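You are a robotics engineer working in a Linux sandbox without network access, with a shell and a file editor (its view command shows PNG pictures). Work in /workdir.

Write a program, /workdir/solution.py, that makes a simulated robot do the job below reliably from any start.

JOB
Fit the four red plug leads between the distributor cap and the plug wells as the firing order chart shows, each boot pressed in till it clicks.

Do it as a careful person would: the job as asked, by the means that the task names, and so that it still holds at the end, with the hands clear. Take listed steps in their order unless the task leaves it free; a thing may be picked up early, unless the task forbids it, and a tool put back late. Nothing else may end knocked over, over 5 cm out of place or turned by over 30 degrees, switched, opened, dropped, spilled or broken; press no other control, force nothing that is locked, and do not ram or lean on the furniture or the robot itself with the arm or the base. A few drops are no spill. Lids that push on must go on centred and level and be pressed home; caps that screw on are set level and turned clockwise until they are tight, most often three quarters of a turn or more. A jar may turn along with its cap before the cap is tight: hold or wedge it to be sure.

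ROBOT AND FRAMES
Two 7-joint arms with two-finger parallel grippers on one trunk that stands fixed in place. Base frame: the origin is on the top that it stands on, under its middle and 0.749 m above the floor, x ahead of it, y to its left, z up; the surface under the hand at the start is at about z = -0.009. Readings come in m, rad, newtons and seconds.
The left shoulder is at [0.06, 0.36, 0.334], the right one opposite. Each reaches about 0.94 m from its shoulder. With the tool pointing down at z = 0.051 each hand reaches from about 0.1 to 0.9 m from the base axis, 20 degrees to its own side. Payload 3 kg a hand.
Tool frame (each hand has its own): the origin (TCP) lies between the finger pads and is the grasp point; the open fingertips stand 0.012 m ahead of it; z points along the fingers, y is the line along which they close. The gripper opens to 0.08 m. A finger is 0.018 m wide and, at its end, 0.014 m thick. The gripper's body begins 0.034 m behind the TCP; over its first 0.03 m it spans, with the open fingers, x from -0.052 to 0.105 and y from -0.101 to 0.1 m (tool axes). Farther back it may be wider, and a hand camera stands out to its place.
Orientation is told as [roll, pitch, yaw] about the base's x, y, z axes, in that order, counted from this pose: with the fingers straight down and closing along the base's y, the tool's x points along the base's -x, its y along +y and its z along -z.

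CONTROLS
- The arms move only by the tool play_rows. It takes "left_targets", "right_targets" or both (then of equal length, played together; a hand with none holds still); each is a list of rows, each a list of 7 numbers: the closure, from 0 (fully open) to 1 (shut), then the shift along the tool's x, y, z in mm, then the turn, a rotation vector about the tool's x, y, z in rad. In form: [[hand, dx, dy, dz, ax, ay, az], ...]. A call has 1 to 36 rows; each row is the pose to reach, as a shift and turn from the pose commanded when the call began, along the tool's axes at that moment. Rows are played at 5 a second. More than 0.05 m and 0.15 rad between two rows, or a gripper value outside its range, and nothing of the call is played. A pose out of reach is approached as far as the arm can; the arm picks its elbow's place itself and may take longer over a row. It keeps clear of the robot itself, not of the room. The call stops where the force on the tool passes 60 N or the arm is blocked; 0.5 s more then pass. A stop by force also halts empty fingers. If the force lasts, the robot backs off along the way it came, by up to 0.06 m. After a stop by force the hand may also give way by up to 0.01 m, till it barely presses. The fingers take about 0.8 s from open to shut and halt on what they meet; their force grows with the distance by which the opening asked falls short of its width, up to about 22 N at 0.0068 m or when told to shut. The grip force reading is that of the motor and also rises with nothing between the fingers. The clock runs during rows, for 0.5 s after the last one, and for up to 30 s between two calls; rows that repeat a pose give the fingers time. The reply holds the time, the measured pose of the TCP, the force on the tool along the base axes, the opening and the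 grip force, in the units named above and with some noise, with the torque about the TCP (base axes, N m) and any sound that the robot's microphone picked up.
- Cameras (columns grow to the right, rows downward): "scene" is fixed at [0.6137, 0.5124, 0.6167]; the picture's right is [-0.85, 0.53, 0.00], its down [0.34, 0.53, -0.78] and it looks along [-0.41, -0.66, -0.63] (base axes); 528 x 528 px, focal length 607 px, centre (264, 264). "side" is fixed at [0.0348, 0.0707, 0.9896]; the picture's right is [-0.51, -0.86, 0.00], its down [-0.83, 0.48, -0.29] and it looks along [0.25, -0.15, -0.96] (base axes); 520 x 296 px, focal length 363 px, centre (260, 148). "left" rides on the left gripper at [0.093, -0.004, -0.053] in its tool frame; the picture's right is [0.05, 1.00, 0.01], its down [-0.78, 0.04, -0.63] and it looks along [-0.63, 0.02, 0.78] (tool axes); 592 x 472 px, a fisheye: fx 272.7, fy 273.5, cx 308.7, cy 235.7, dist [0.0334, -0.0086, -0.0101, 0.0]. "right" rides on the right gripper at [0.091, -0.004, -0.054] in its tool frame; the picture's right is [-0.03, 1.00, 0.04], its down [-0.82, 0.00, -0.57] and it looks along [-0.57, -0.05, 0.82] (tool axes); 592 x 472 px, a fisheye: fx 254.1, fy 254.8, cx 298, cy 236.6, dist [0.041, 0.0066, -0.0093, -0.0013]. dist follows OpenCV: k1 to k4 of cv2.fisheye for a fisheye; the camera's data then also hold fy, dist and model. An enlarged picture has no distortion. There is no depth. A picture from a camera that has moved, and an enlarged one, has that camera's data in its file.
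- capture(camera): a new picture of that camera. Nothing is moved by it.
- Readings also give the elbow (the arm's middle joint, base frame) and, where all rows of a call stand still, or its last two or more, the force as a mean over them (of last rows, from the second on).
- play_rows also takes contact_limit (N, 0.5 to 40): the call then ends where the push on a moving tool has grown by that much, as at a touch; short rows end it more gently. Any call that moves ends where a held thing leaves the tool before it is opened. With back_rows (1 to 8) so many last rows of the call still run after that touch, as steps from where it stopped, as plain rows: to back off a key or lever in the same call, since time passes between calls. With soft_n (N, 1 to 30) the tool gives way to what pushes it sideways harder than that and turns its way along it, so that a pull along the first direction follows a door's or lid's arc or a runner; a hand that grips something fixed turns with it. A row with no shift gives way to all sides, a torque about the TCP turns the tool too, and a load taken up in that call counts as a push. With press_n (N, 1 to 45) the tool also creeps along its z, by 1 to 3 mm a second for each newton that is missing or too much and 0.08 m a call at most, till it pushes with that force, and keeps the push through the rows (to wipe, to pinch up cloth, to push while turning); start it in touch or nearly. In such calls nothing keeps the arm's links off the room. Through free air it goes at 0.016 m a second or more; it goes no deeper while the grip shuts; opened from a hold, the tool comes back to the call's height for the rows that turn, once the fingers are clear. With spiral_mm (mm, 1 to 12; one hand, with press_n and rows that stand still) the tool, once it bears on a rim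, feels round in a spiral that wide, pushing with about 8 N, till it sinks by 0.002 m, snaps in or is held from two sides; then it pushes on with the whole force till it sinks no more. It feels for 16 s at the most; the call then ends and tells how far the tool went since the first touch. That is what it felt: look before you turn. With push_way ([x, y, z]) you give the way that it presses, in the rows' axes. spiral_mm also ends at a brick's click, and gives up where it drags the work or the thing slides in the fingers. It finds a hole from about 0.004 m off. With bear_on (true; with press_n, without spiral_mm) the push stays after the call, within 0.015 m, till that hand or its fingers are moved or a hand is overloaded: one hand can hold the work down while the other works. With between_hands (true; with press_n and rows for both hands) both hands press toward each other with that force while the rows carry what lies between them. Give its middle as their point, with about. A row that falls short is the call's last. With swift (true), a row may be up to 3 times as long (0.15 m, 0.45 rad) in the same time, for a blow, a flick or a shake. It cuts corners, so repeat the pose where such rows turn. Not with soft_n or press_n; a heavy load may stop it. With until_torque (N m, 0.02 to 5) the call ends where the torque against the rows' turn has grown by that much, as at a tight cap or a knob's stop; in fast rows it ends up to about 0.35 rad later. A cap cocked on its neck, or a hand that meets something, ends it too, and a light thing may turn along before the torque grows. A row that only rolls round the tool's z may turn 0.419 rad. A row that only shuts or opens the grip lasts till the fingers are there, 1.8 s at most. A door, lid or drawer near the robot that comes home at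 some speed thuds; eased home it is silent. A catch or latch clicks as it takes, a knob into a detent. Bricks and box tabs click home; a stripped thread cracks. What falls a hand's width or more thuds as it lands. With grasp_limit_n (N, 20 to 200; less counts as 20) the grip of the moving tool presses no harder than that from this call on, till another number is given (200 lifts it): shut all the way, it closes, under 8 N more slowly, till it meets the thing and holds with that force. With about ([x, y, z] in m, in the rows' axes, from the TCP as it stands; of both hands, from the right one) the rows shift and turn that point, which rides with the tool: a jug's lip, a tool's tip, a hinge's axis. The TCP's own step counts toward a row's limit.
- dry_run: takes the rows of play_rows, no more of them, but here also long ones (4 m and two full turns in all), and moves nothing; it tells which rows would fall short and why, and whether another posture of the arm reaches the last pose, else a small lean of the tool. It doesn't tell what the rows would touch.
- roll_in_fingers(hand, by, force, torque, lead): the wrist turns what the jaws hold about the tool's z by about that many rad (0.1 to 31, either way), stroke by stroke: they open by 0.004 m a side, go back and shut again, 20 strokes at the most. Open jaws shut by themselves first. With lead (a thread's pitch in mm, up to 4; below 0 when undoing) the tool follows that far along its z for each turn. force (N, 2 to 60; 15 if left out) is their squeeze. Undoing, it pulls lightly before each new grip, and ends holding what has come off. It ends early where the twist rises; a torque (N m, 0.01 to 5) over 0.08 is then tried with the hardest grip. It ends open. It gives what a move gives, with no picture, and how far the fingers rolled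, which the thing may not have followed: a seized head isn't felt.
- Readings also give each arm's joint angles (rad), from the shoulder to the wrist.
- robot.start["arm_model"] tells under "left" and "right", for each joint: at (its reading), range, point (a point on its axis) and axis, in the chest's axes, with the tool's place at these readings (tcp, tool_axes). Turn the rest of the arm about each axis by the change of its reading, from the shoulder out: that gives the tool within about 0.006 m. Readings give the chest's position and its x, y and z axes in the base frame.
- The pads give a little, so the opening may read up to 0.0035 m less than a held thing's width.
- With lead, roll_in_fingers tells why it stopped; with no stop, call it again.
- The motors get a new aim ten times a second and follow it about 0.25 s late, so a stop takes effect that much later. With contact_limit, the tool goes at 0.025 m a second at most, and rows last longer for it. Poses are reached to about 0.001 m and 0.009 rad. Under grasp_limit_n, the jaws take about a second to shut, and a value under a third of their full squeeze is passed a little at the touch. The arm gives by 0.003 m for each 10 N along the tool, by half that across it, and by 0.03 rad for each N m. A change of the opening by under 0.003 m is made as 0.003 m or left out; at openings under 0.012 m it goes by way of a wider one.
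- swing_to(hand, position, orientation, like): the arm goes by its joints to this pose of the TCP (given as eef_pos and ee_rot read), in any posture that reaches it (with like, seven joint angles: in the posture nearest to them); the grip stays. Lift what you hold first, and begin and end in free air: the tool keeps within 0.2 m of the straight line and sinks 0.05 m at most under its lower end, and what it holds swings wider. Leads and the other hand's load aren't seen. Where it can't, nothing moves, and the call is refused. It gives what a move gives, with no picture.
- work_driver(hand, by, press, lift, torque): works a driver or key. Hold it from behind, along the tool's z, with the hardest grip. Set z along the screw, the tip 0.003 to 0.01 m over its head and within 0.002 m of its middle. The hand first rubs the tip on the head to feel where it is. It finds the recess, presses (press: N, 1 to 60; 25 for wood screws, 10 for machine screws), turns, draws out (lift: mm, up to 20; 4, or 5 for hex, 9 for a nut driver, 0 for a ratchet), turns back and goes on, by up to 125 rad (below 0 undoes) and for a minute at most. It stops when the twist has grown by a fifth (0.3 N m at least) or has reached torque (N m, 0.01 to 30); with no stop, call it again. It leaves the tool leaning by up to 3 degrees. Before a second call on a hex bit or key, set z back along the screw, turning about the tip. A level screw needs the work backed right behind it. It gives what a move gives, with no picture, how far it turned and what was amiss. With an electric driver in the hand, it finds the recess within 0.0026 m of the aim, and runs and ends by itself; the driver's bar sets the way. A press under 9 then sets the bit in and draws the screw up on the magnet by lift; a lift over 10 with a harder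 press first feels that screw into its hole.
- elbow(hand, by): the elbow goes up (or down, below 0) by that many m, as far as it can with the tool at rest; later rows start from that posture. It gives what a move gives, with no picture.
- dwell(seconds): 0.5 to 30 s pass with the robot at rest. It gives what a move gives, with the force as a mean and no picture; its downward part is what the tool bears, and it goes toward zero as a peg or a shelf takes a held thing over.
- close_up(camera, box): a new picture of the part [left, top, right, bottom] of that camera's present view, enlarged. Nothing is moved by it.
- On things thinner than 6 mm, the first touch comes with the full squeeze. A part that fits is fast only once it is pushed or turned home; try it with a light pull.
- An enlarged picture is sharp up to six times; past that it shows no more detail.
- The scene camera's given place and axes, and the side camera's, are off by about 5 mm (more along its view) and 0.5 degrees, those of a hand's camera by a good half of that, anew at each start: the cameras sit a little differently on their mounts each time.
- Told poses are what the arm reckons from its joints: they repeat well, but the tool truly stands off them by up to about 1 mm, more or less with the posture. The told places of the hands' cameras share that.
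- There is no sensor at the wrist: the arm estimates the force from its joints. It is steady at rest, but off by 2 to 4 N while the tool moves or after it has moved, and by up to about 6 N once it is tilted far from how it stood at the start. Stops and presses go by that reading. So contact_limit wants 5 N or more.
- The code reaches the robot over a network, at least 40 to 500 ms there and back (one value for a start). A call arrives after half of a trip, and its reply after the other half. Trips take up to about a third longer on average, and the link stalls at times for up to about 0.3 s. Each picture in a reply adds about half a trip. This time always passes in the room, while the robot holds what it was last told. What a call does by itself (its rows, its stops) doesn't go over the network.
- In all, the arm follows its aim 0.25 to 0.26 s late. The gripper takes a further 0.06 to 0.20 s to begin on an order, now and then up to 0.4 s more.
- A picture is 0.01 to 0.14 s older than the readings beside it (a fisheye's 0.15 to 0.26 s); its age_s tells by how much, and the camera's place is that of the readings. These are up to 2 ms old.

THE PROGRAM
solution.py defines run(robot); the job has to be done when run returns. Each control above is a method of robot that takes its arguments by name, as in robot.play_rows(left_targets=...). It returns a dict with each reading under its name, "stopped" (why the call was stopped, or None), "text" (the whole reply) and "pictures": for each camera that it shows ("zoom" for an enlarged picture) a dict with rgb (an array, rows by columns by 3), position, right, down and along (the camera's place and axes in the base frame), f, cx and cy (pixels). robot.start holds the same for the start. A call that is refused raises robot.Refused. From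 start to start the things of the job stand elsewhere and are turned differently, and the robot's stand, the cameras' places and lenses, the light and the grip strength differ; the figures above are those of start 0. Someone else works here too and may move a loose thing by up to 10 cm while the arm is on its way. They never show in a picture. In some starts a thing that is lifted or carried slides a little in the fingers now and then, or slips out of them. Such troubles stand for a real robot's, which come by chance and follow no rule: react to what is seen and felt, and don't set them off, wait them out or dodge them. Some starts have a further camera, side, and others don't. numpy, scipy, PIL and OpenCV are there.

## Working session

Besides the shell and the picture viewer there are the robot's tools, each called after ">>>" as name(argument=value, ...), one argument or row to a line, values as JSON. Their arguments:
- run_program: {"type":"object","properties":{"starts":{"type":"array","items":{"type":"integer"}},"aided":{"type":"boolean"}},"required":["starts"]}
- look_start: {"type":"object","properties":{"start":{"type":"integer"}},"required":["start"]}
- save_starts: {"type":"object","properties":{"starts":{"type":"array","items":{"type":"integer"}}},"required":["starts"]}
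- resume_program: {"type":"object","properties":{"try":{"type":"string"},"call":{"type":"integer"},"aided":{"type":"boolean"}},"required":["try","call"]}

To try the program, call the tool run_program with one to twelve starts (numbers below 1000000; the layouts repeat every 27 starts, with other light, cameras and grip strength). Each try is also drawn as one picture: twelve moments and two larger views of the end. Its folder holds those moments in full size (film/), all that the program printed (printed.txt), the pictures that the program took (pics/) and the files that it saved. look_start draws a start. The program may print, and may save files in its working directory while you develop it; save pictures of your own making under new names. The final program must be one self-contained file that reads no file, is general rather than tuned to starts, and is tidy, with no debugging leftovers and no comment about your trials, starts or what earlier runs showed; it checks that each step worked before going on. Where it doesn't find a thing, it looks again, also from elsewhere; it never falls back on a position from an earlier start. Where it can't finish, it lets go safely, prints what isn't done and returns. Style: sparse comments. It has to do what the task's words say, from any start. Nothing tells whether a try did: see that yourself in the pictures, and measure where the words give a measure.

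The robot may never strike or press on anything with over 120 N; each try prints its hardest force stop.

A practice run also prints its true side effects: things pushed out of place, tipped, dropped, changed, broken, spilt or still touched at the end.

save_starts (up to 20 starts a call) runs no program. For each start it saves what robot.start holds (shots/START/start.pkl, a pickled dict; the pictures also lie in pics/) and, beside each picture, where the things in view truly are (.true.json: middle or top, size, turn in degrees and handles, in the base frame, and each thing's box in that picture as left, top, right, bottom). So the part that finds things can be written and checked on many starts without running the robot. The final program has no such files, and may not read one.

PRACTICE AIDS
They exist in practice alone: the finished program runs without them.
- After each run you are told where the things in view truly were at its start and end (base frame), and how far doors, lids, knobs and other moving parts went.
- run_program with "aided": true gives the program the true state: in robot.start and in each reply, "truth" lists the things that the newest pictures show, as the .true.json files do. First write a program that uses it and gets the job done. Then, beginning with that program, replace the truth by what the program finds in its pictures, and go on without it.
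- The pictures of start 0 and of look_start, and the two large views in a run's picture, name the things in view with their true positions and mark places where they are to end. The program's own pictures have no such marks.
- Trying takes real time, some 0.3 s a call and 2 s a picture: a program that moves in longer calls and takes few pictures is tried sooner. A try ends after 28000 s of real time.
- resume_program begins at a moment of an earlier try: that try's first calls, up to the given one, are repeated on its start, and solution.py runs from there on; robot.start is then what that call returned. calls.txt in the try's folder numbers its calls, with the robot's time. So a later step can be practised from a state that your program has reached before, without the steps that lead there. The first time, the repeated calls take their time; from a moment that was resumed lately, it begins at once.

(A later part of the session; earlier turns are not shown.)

View /workdir/dev/m0.png

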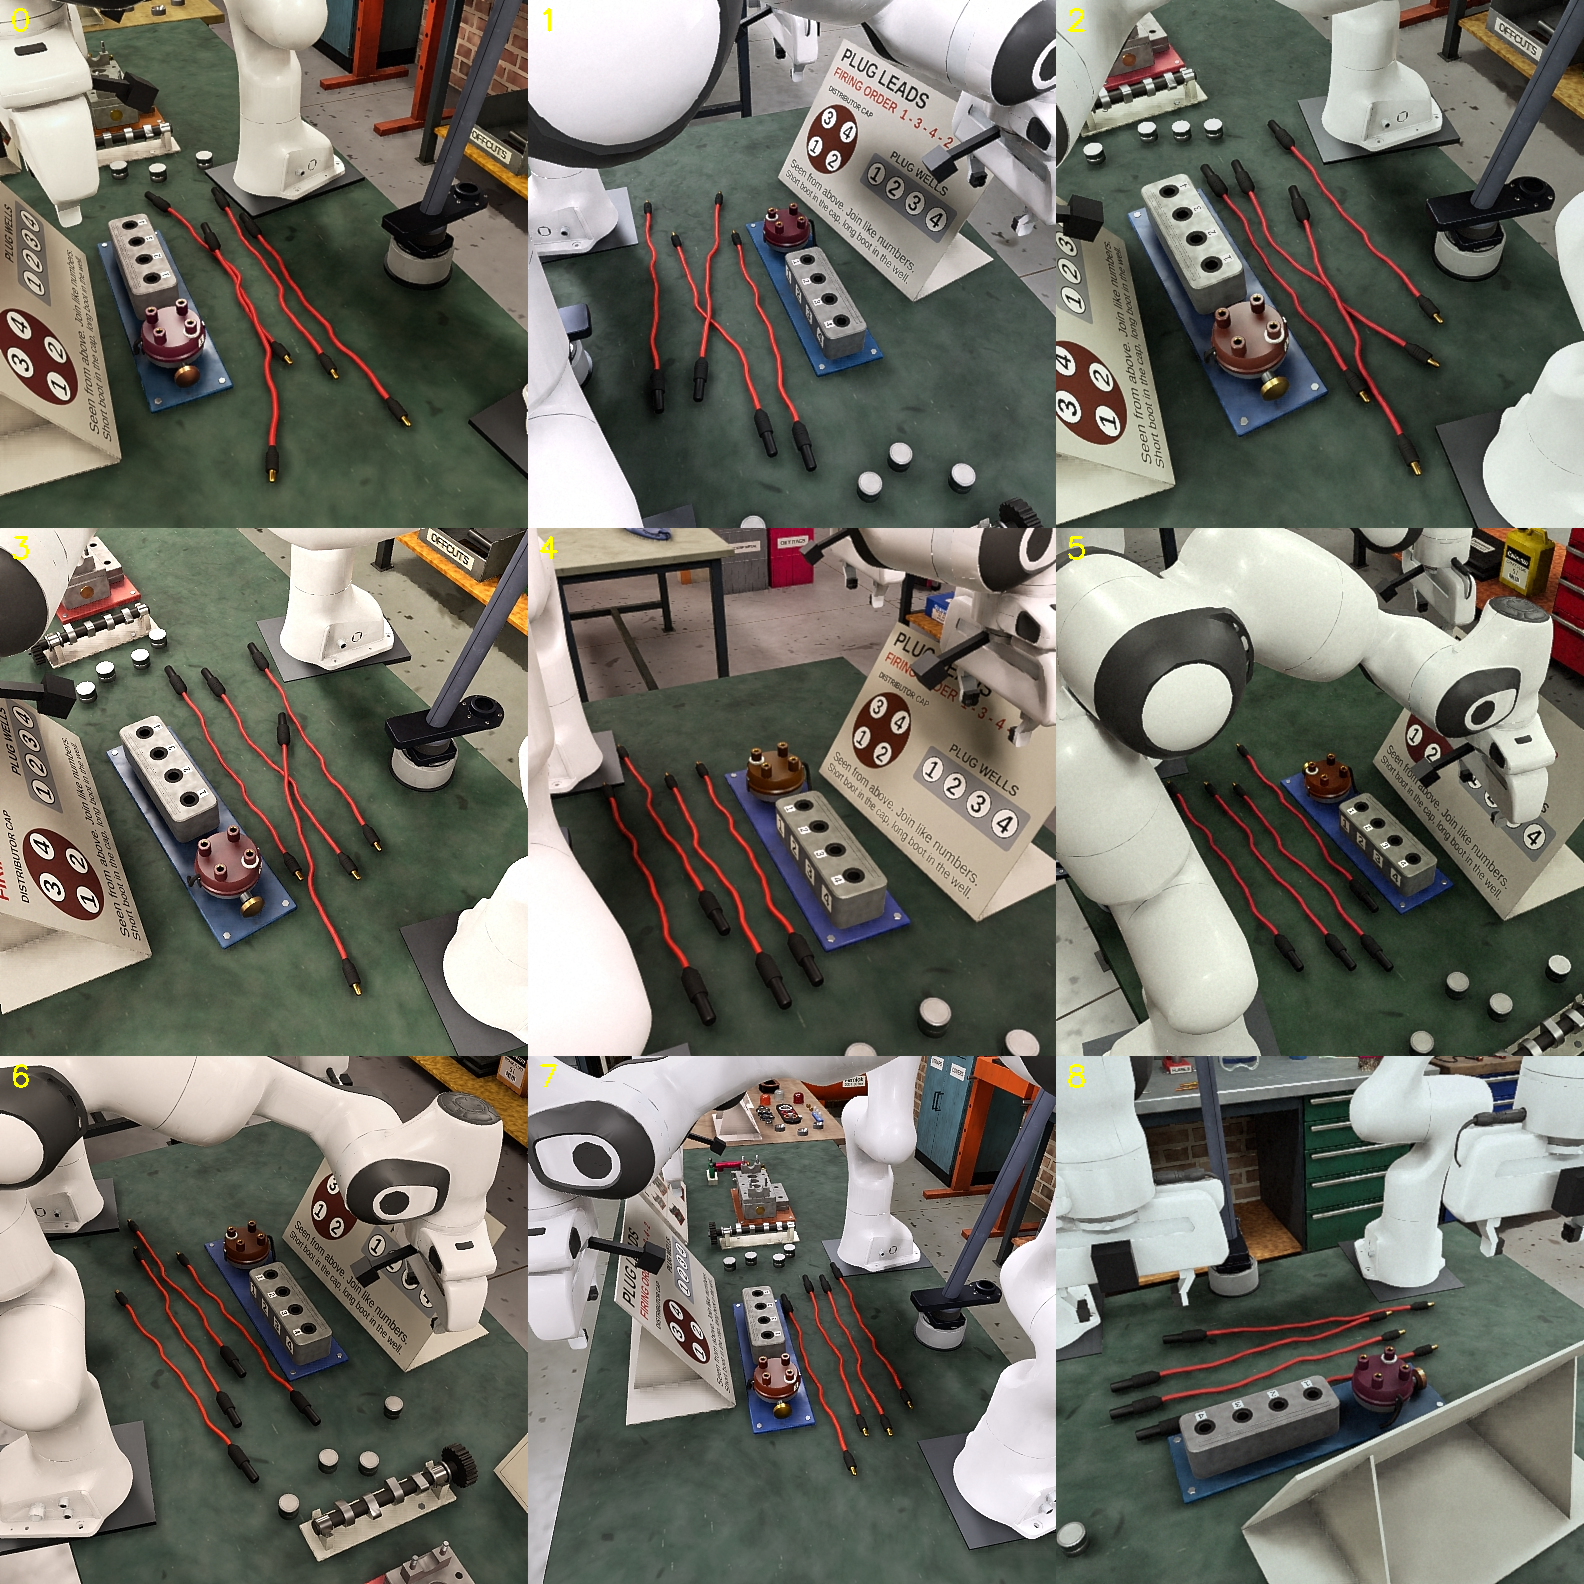

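View /workdir/dev/m1.png

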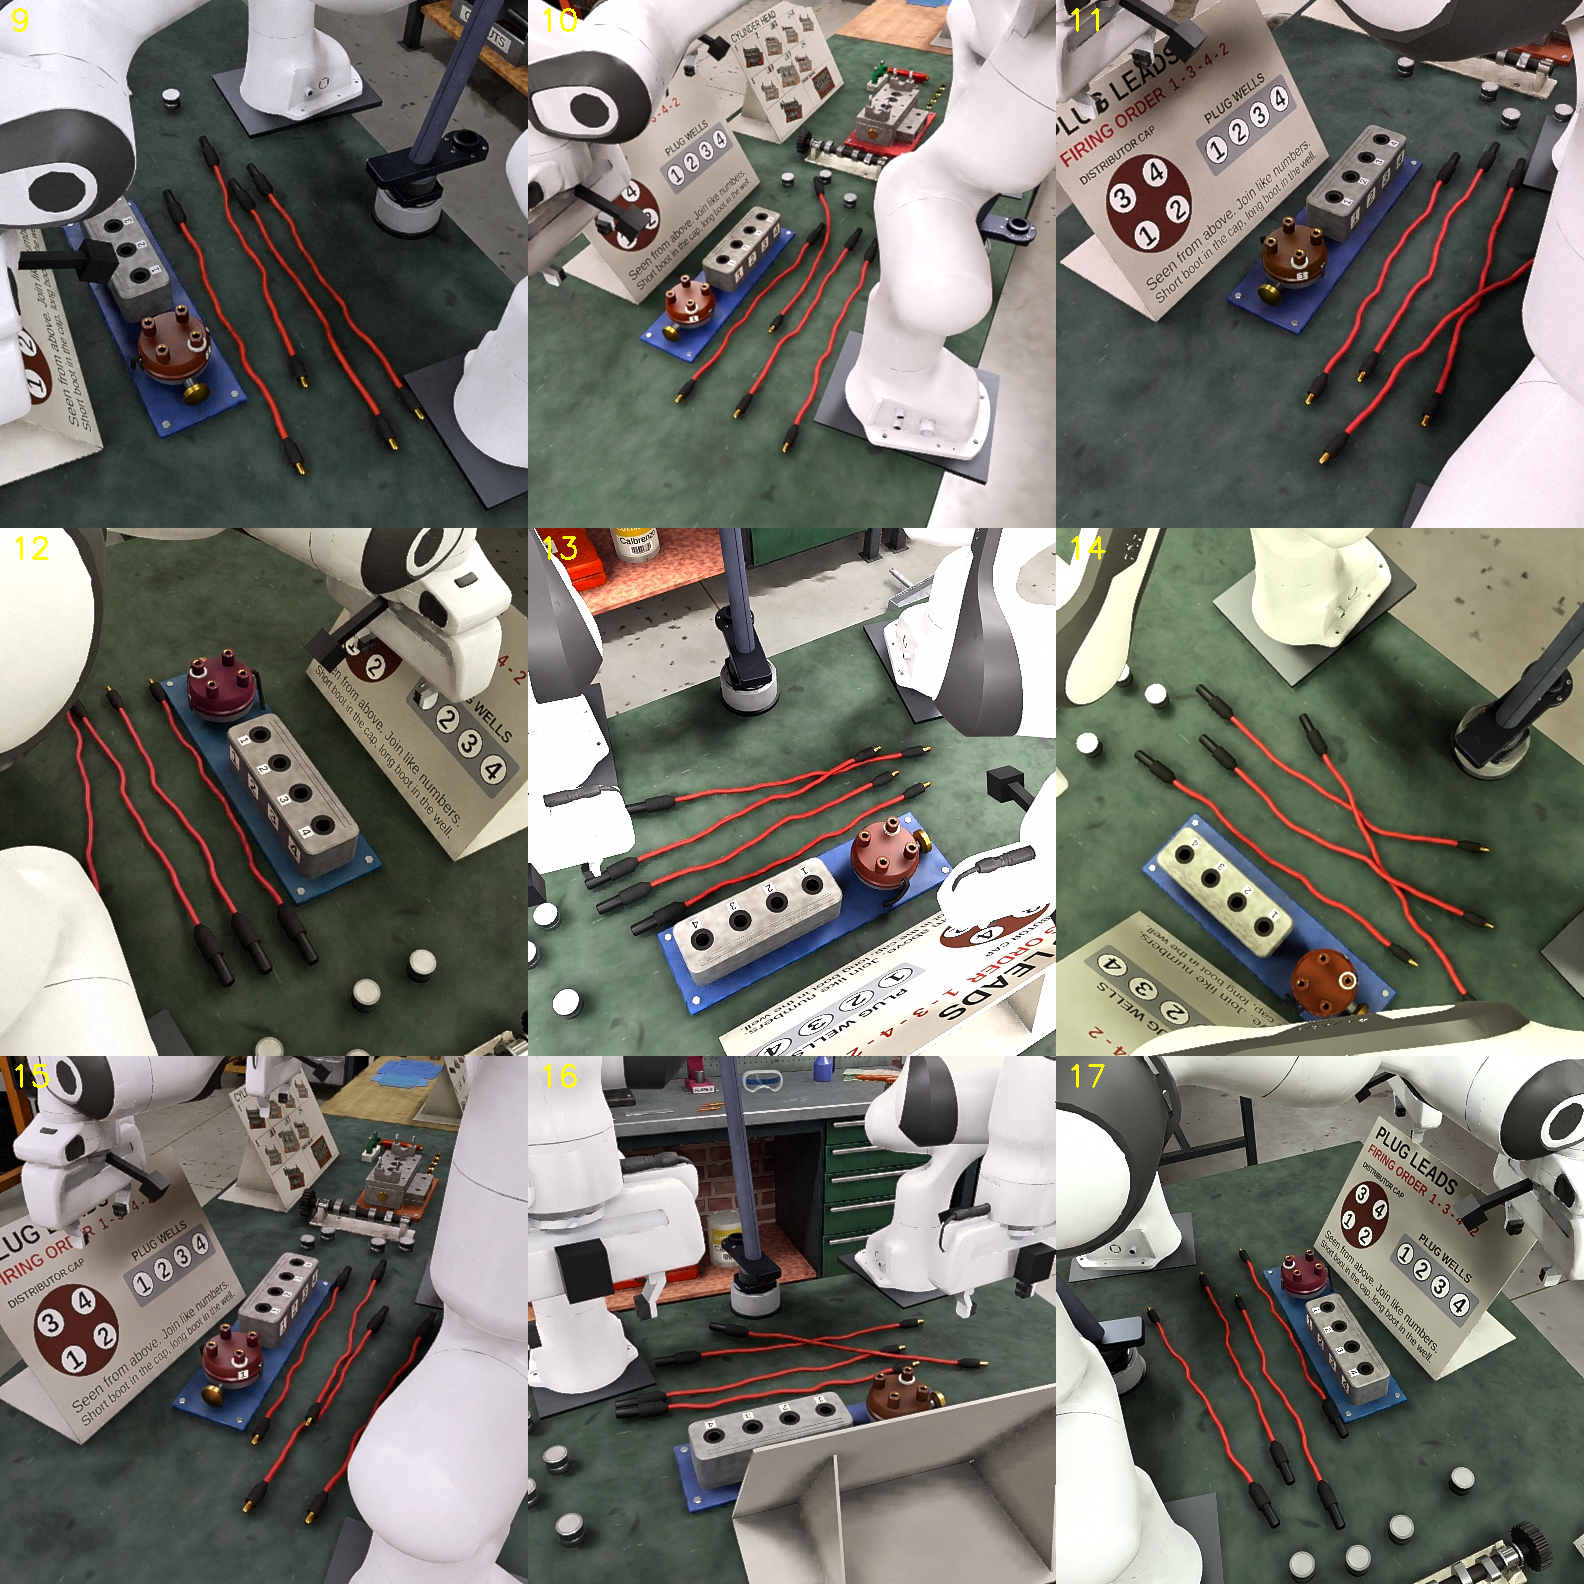

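View /workdir/dev/m2.png

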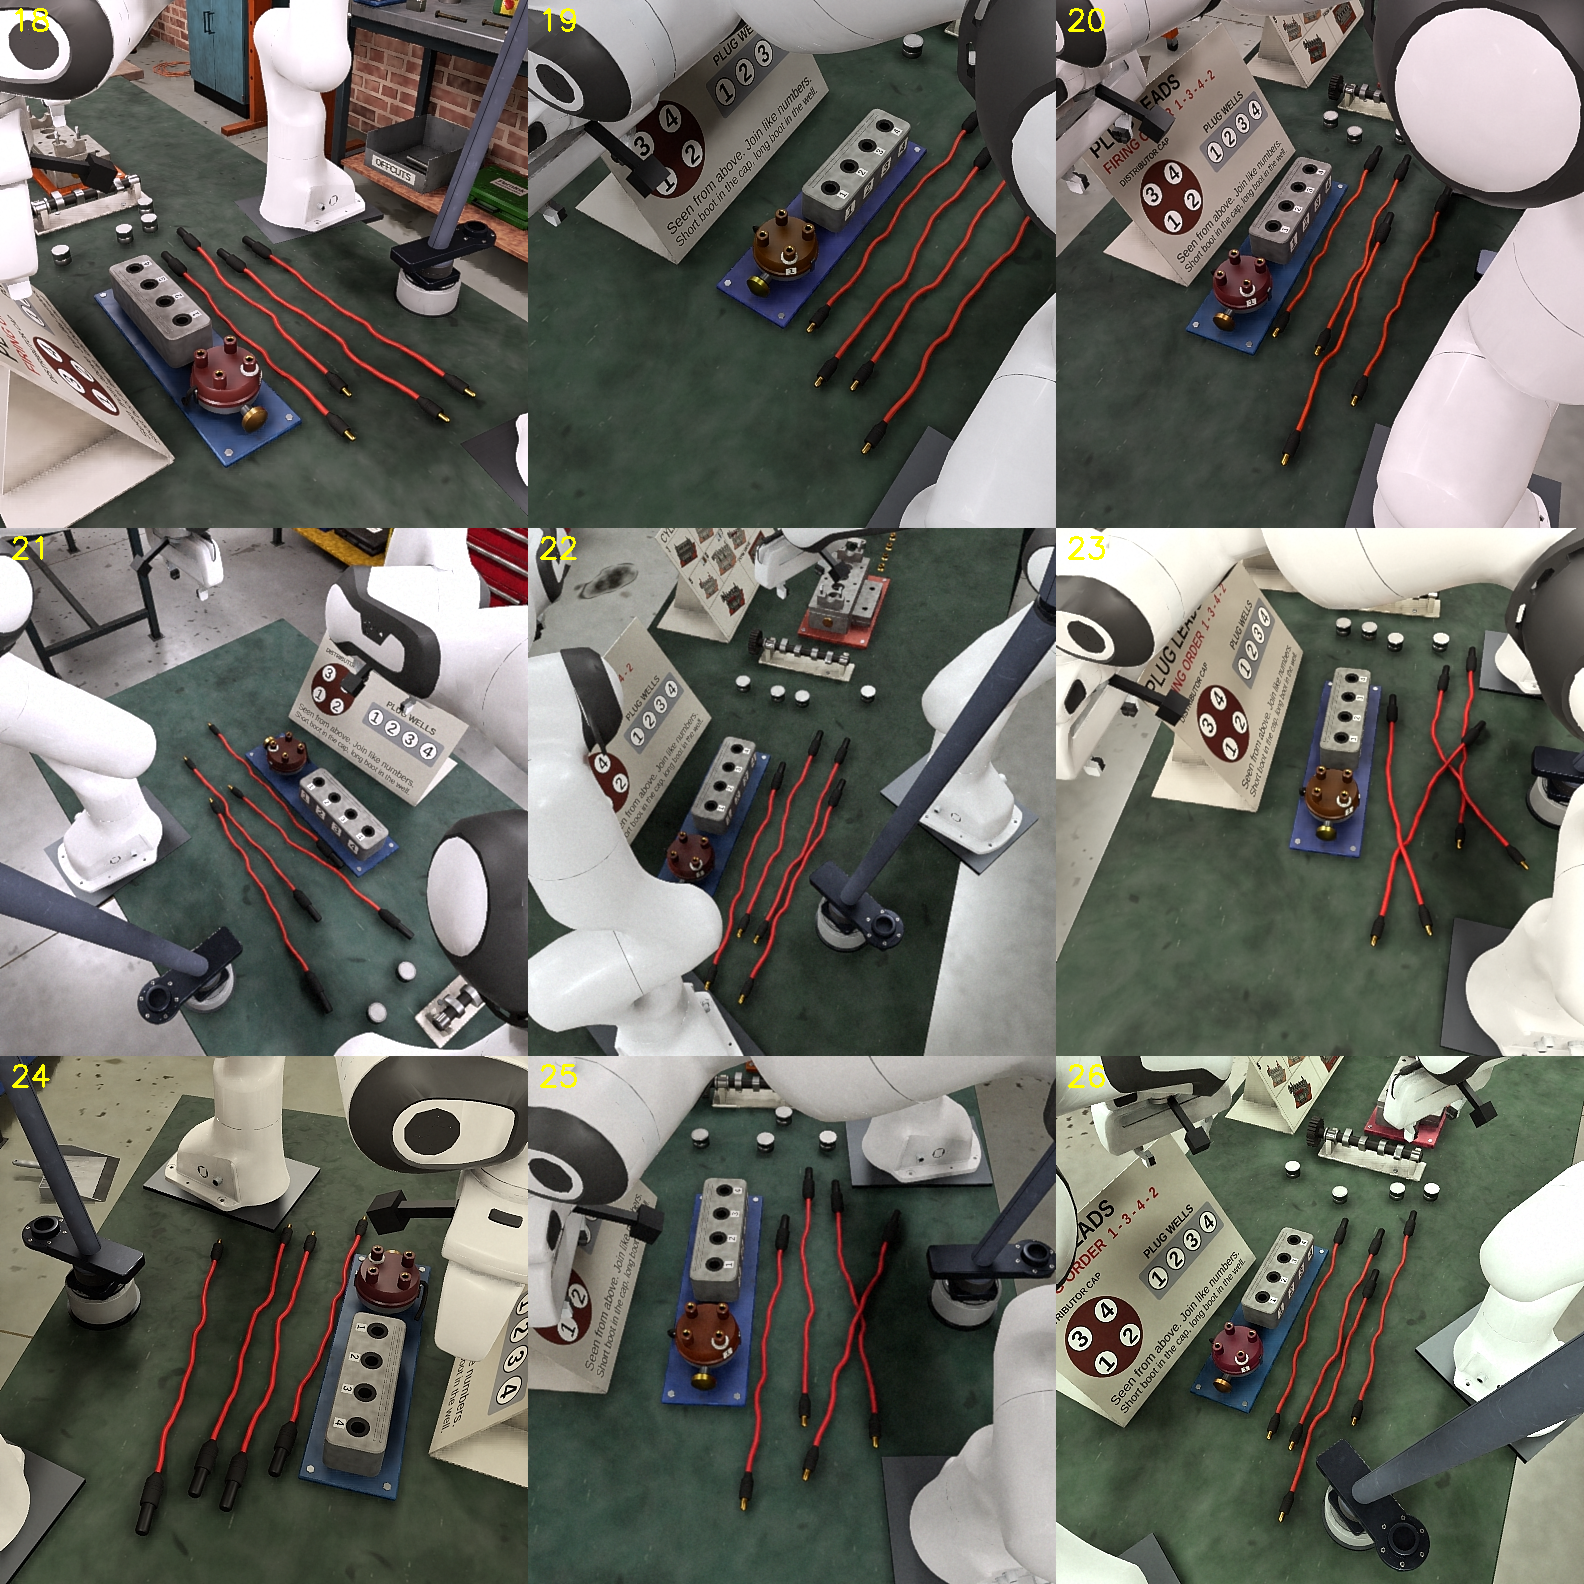

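```bash
cd /workdir && cat > dev/tr.py <<'E'
import json,glob
for k in list(range(31))+[54]:
    T={}
    for f in glob.glob(f'shots/{k}/pics/*.true.json'):
        for t in json.load(open(f))['things']:
            T[(t['name'],tuple(t['centre']))]=t
    T=list(T.values())
    print(k, set(t['name'] for t in T)-{'plug lead','short lead boot','long lead boot','firing order chart','shimmed tappet'})
    for n in ['short lead boot','long lead boot','firing order chart']:
        print('   ',n[:5],' '.join(f"({t['centre'][0]:.3f},{t['centre'][1]:.3f},{t['centre'][2]:.3f} y{t['yaw']:.0f} t{t['tilt']})" for t in T if t['name']==n), [t['size'] for t in T if t['name']==n][0])
E
python3 dev/tr.py
cat > solution.py <<'E'
import numpy as np
def run(robot):
    s=robot.start
    print([ (t['name']) for t in s.get('truth',[])] if isinstance(s.get('truth'),list) else s.get('truth'))
    for box in ([130,300,218,388],[95,205,185,295],[240,425,328,513],[130,170,218,258],[355,365,443,453]):
        r=robot.close_up(camera='scene',box=box)
    print(r['text'])
    print({k:v for k,v in r['pictures']['zoom'].items() if k!='rgb'}, r['pictures']['zoom']['rgb'].shape)
    r=robot.close_up(camera='right',box=[470,130,570,230])
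    print({k:v for k,v in r['pictures']['zoom'].items() if k!='rgb'}, r['pictures']['zoom']['rgb'].shape)
    r=robot.close_up(camera='right',box=[250,0,350,100])
    print({k:v for k,v in r['pictures']['zoom'].items() if k!='rgb'}, r['pictures']['zoom']['rgb'].shape)
    r=robot.close_up(camera='right',box=[150,0,450,240])
    print({k:v for k,v in r['pictures']['zoom'].items() if k!='rgb'}, r['pictures']['zoom']['rgb'].shape)
    r=robot.play_rows(left_targets=[[0,30*i,0,0,0,0,0] for i in range(1,6)])
    print(r['text']); print(list(r), list(r['pictures']))
    r=robot.dry_run(left_targets=[[0,300*i,0,0,0,0,0] for i in range(1,3)])
    print(r['text']); print(list(r))
    r=robot.dwell(seconds=0.5)
    print(r['text']); print(list(r))
E
```

```text
0 set()
    short (0.225,0.207,-0.001 y-6 t90) (0.254,0.100,-0.001 y-9 t90) (0.295,0.047,-0.001 y5 t91) (0.400,0.185,-0.001 y-33 t90) [0.016, 0.016, 0.044]
    long  (0.178,-0.238,0.001 y-6 t90) (0.182,-0.342,0.001 y-9 t90) (0.285,-0.395,0.001 y11 t90) (0.260,-0.232,0.010 y0 t95) [0.02, 0.02, 0.07]
    firin (0.591,-0.137,0.121 y-103 t0) [0.411, 0.188, 0.26]
1 set()
    short (0.190,0.361,0.004 y-6 t90) (0.334,0.346,0.004 y-18 t90) (0.227,0.244,0.004 y3 t90) (0.337,0.214,0.004 y-2 t90) [0.016, 0.016, 0.045]
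    long  (0.143,-0.084,0.006 y-6 t90) (0.206,-0.083,0.006 y-26 t86) (0.274,-0.198,0.006 y-1 t90) (0.318,-0.233,0.006 y-2 t90) [0.02, 0.02, 0.071]
    firin (0.625,0.200,0.134 y-75 t0) [0.434, 0.199, 0.274]
2 {'camshaft'}
    short (0.096,0.091,0.001 y15 t90) (0.203,0.290,0.001 y4 t90) (0.136,0.161,0.001 y36 t90) (0.235,0.183,0.001 y14 t90) [0.018, 0.018, 0.052]
    long  (0.214,-0.351,0.004 y15 t90) (0.227,-0.167,0.004 y-4 t89) (0.304,-0.256,0.004 y7 t90) (0.352,-0.260,0.004 y15 t90) [0.024, 0.024, 0.082]
    firin (0.591,0.049,0.124 y-86 t0) [0.414, 0.19, 0.262]
3 {'camshaft'}
    short (0.137,0.116,0.005 y6 t90) (0.247,0.311,0.005 y0 t90) (0.189,0.152,0.005 y13 t90) (0.268,0.130,0.005 y11 t90) [0.017, 0.017, 0.049]
    long  (0.187,-0.335,0.008 y6 t90) (0.200,-0.137,0.008 y-24 t86) (0.287,-0.289,0.008 y12 t90) (0.353,-0.315,0.008 y11 t90) [0.022, 0.022, 0.077]Traceback (most recent call last):
  File "/workdir/dev/tr.py", line 10, in <module>
    print('   ',n[:5],' '.join(f"({t['centre'][0]:.3f},{t['centre'][1]:.3f},{t['centre'][2]:.3f} y{t['yaw']:.0f} t{t['tilt']})" for t in T if t['name']==n), [t['size'] for t in T if t['name']==n][0])
                                                                                                                                                             ~~~~~~~~~~~~~~~~~~~~~~~~~~~~~~~~~~~~~~^^^
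IndexError: list index out of range
```

>>> run_program(
  starts=[0],
  aided=true,
)

```text
start 0: the program ran to its end; ended at 9 s after 11 calls; force stops 0; side effects: none; picture: runs/003_start0/film.png
truly, at the start (base frame, m): plug lead middle [0.203, -0.009, -0.004]; short lead boot middle [0.225, 0.207, -0.001], turned -6.0 degrees; long lead boot middle [0.178, -0.238, 0.001], turned -6.0 degrees; plug lead middle [0.219, -0.115, -0.004]; short lead boot middle [0.254, 0.1, -0.001], turned -9.0 degrees; long lead boot middle [0.182, -0.342, 0.001], turned -9.0 degrees; plug lead middle [0.276, -0.168, -0.002]; short lead boot middle [0.295, 0.047, -0.001], turned 5.0 degrees; long lead boot middle [0.285, -0.395, 0.001], turned 11.0 degrees; plug lead middle [0.309, -0.009, -0.001]; short lead boot middle [0.4, 0.185, -0.001], turned -33.0 degrees; long lead boot middle [0.26, -0.232, 0.01], turned 0.0 degrees; firing order chart middle [0.591, -0.137, 0.121], turned -103.0 degrees; shimmed tappet middle [0.42, -0.525, 0.004], turned -53.0 degrees; shimmed tappet middle [0.306, -0.536, 0.004], turned -110.0 degrees; shimmed tappet middle [0.244, -0.484, 0.004], turned -127.0 degrees
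truly, at the end (base frame, m): plug lead middle [0.203, -0.009, -0.004]; short lead boot middle [0.225, 0.207, -0.001], turned -6.0 degrees; long lead boot middle [0.178, -0.238, 0.001], turned -6.0 degrees; plug lead middle [0.219, -0.115, -0.004]; short lead boot middle [0.254, 0.1, -0.001], turned -9.0 degrees; long lead boot middle [0.182, -0.342, 0.001], turned -9.0 degrees; plug lead middle [0.276, -0.168, -0.002]; short lead boot middle [0.295, 0.047, -0.001], turned 5.0 degrees; long lead boot middle [0.285, -0.395, 0.001], turned 11.0 degrees; plug lead middle [0.309, -0.009, -0.001]; short lead boot middle [0.4, 0.185, -0.001], turned -33.0 degrees; long lead boot middle [0.26, -0.232, 0.01], turned 0.0 degrees; shimmed tappet middle [0.42, -0.525, 0.004], turned -53.0 degrees; shimmed tappet middle [0.306, -0.536, 0.004], turned -110.0 degrees; shimmed tappet middle [0.244, -0.484, 0.004], turned -127.0 degrees; camshaft middle [0.295, -0.616, 0.034], turned 171.0 degrees
t_ee_rot: [0.0, -0.002, 0.002]
left_ft_force: [0.8, 1.7, 0.5]
left_torque: [-0.18, 0.13, -0.14]
left_width: 0.0799
left_gripper_force: 0.2
left_joint angles: [0.599, -0.244, 0.197, 2.325, 0.052, 1.056, 0.764]
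left_elbow: [0.053, 0.3458, 0.6602]
right_eef_pos: [0.414, -0.3782, 0.2894]
right_ee_rot: [0.0, 0.0, 0.0]
right_ft_force: [-0.1, 0.2, 0.4]
right_torque: [0.0, -0.01, -0.02]
right_width: 0.0799
right_gripper_force: 0.0
right_joint angles: [-0.127, -0.557, 0.075, 2.73, 0.049, 0.969, -0.091]
right_elbow: [-0.0362, -0.3418, 0.646]
left joints allow a turn about the tool's z of: [4.538, -1.396]
chest position: [-0.0, 0.0, 0.3338]
chest axes: [[1.0, 0.0, 0.0], [0.0, 1.0, 0.0], [0.0, 0.0, 1.0]]
['stopped', 'text', 'time_s', 'left_eef_pos', 'left_ee_rot', 'left_ft_force', 'left_torque', 'left_width', 'left_gripper_force', 'left_joint angles', 'left_elbow', 'right_eef_pos', 'right_ee_rot', 'right_ft_force', 'right_torque', 'right_width', 'right_gripper_force', 'right_joint angles', 'right_elbow', "left joints allow a turn about the tool's z of", 'chest position', 'chest axes', 'truth', 'pictures'] []
left hand would fall short: row 2 (row 2: the arm would meet the robot's body; short by 0.273 m and 0.0 rad; another posture of the arm reaches the last pose)
['stopped', 'text', 'left hand would fall short', 'truth', 'pictures']
time_s: 8.9
left_eef_pos: [0.3854, 0.0224, 0.3367]
left_ee_rot: [0.0, 0.0, 0.0]
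left_ft_force: [0.8, 1.3, 0.8]
left_mean force: [0.9, 1.47, 0.8]
left_torque: [-0.16, 0.1, -0.15]
left_width: 0.0799
left_gripper_force: 0.1
left_joint angles: [0.597, -0.243, 0.195, 2.321, 0.054, 1.059, 0.761]
left_elbow: [0.053, 0.3451, 0.6601]
right_eef_pos: [0.414, -0.3782, 0.2894]
right_ee_rot: [0.0, 0.0, 0.0]
right_ft_force: [-0.1, 0.2, 0.6]
right_mean force: [-0.07, 0.23, 0.52]
right_torque: [-0.01, 0.0, -0.02]
right_width: 0.0799
right_gripper_force: 0.1
right_joint angles: [-0.127, -0.557, 0.075, 2.73, 0.049, 0.969, -0.091]
right_elbow: [-0.036, -0.3409, 0.6461]
chest position: [-0.0, 0.0, 0.3338]
chest axes: [[1.0, 0.0, 0.0], [0.0, 1.0, 0.0], [0.0, 0.0, 1.0]]
['stopped', 'text', 'time_s', 'left_eef_pos', 'left_ee_rot', 'left_ft_force', 'left_mean force', 'left_torque', 'left_width', 'left_gripper_force', 'left_joint angles', 'left_elbow', 'right_eef_pos', 'right_ee_rot', 'right_ft_force', 'right_mean force', 'right_torque', 'right_width', 'right_gripper_force', 'right_joint angles', 'right_elbow', 'chest position', 'chest axes', 'truth', 'pictures']
```

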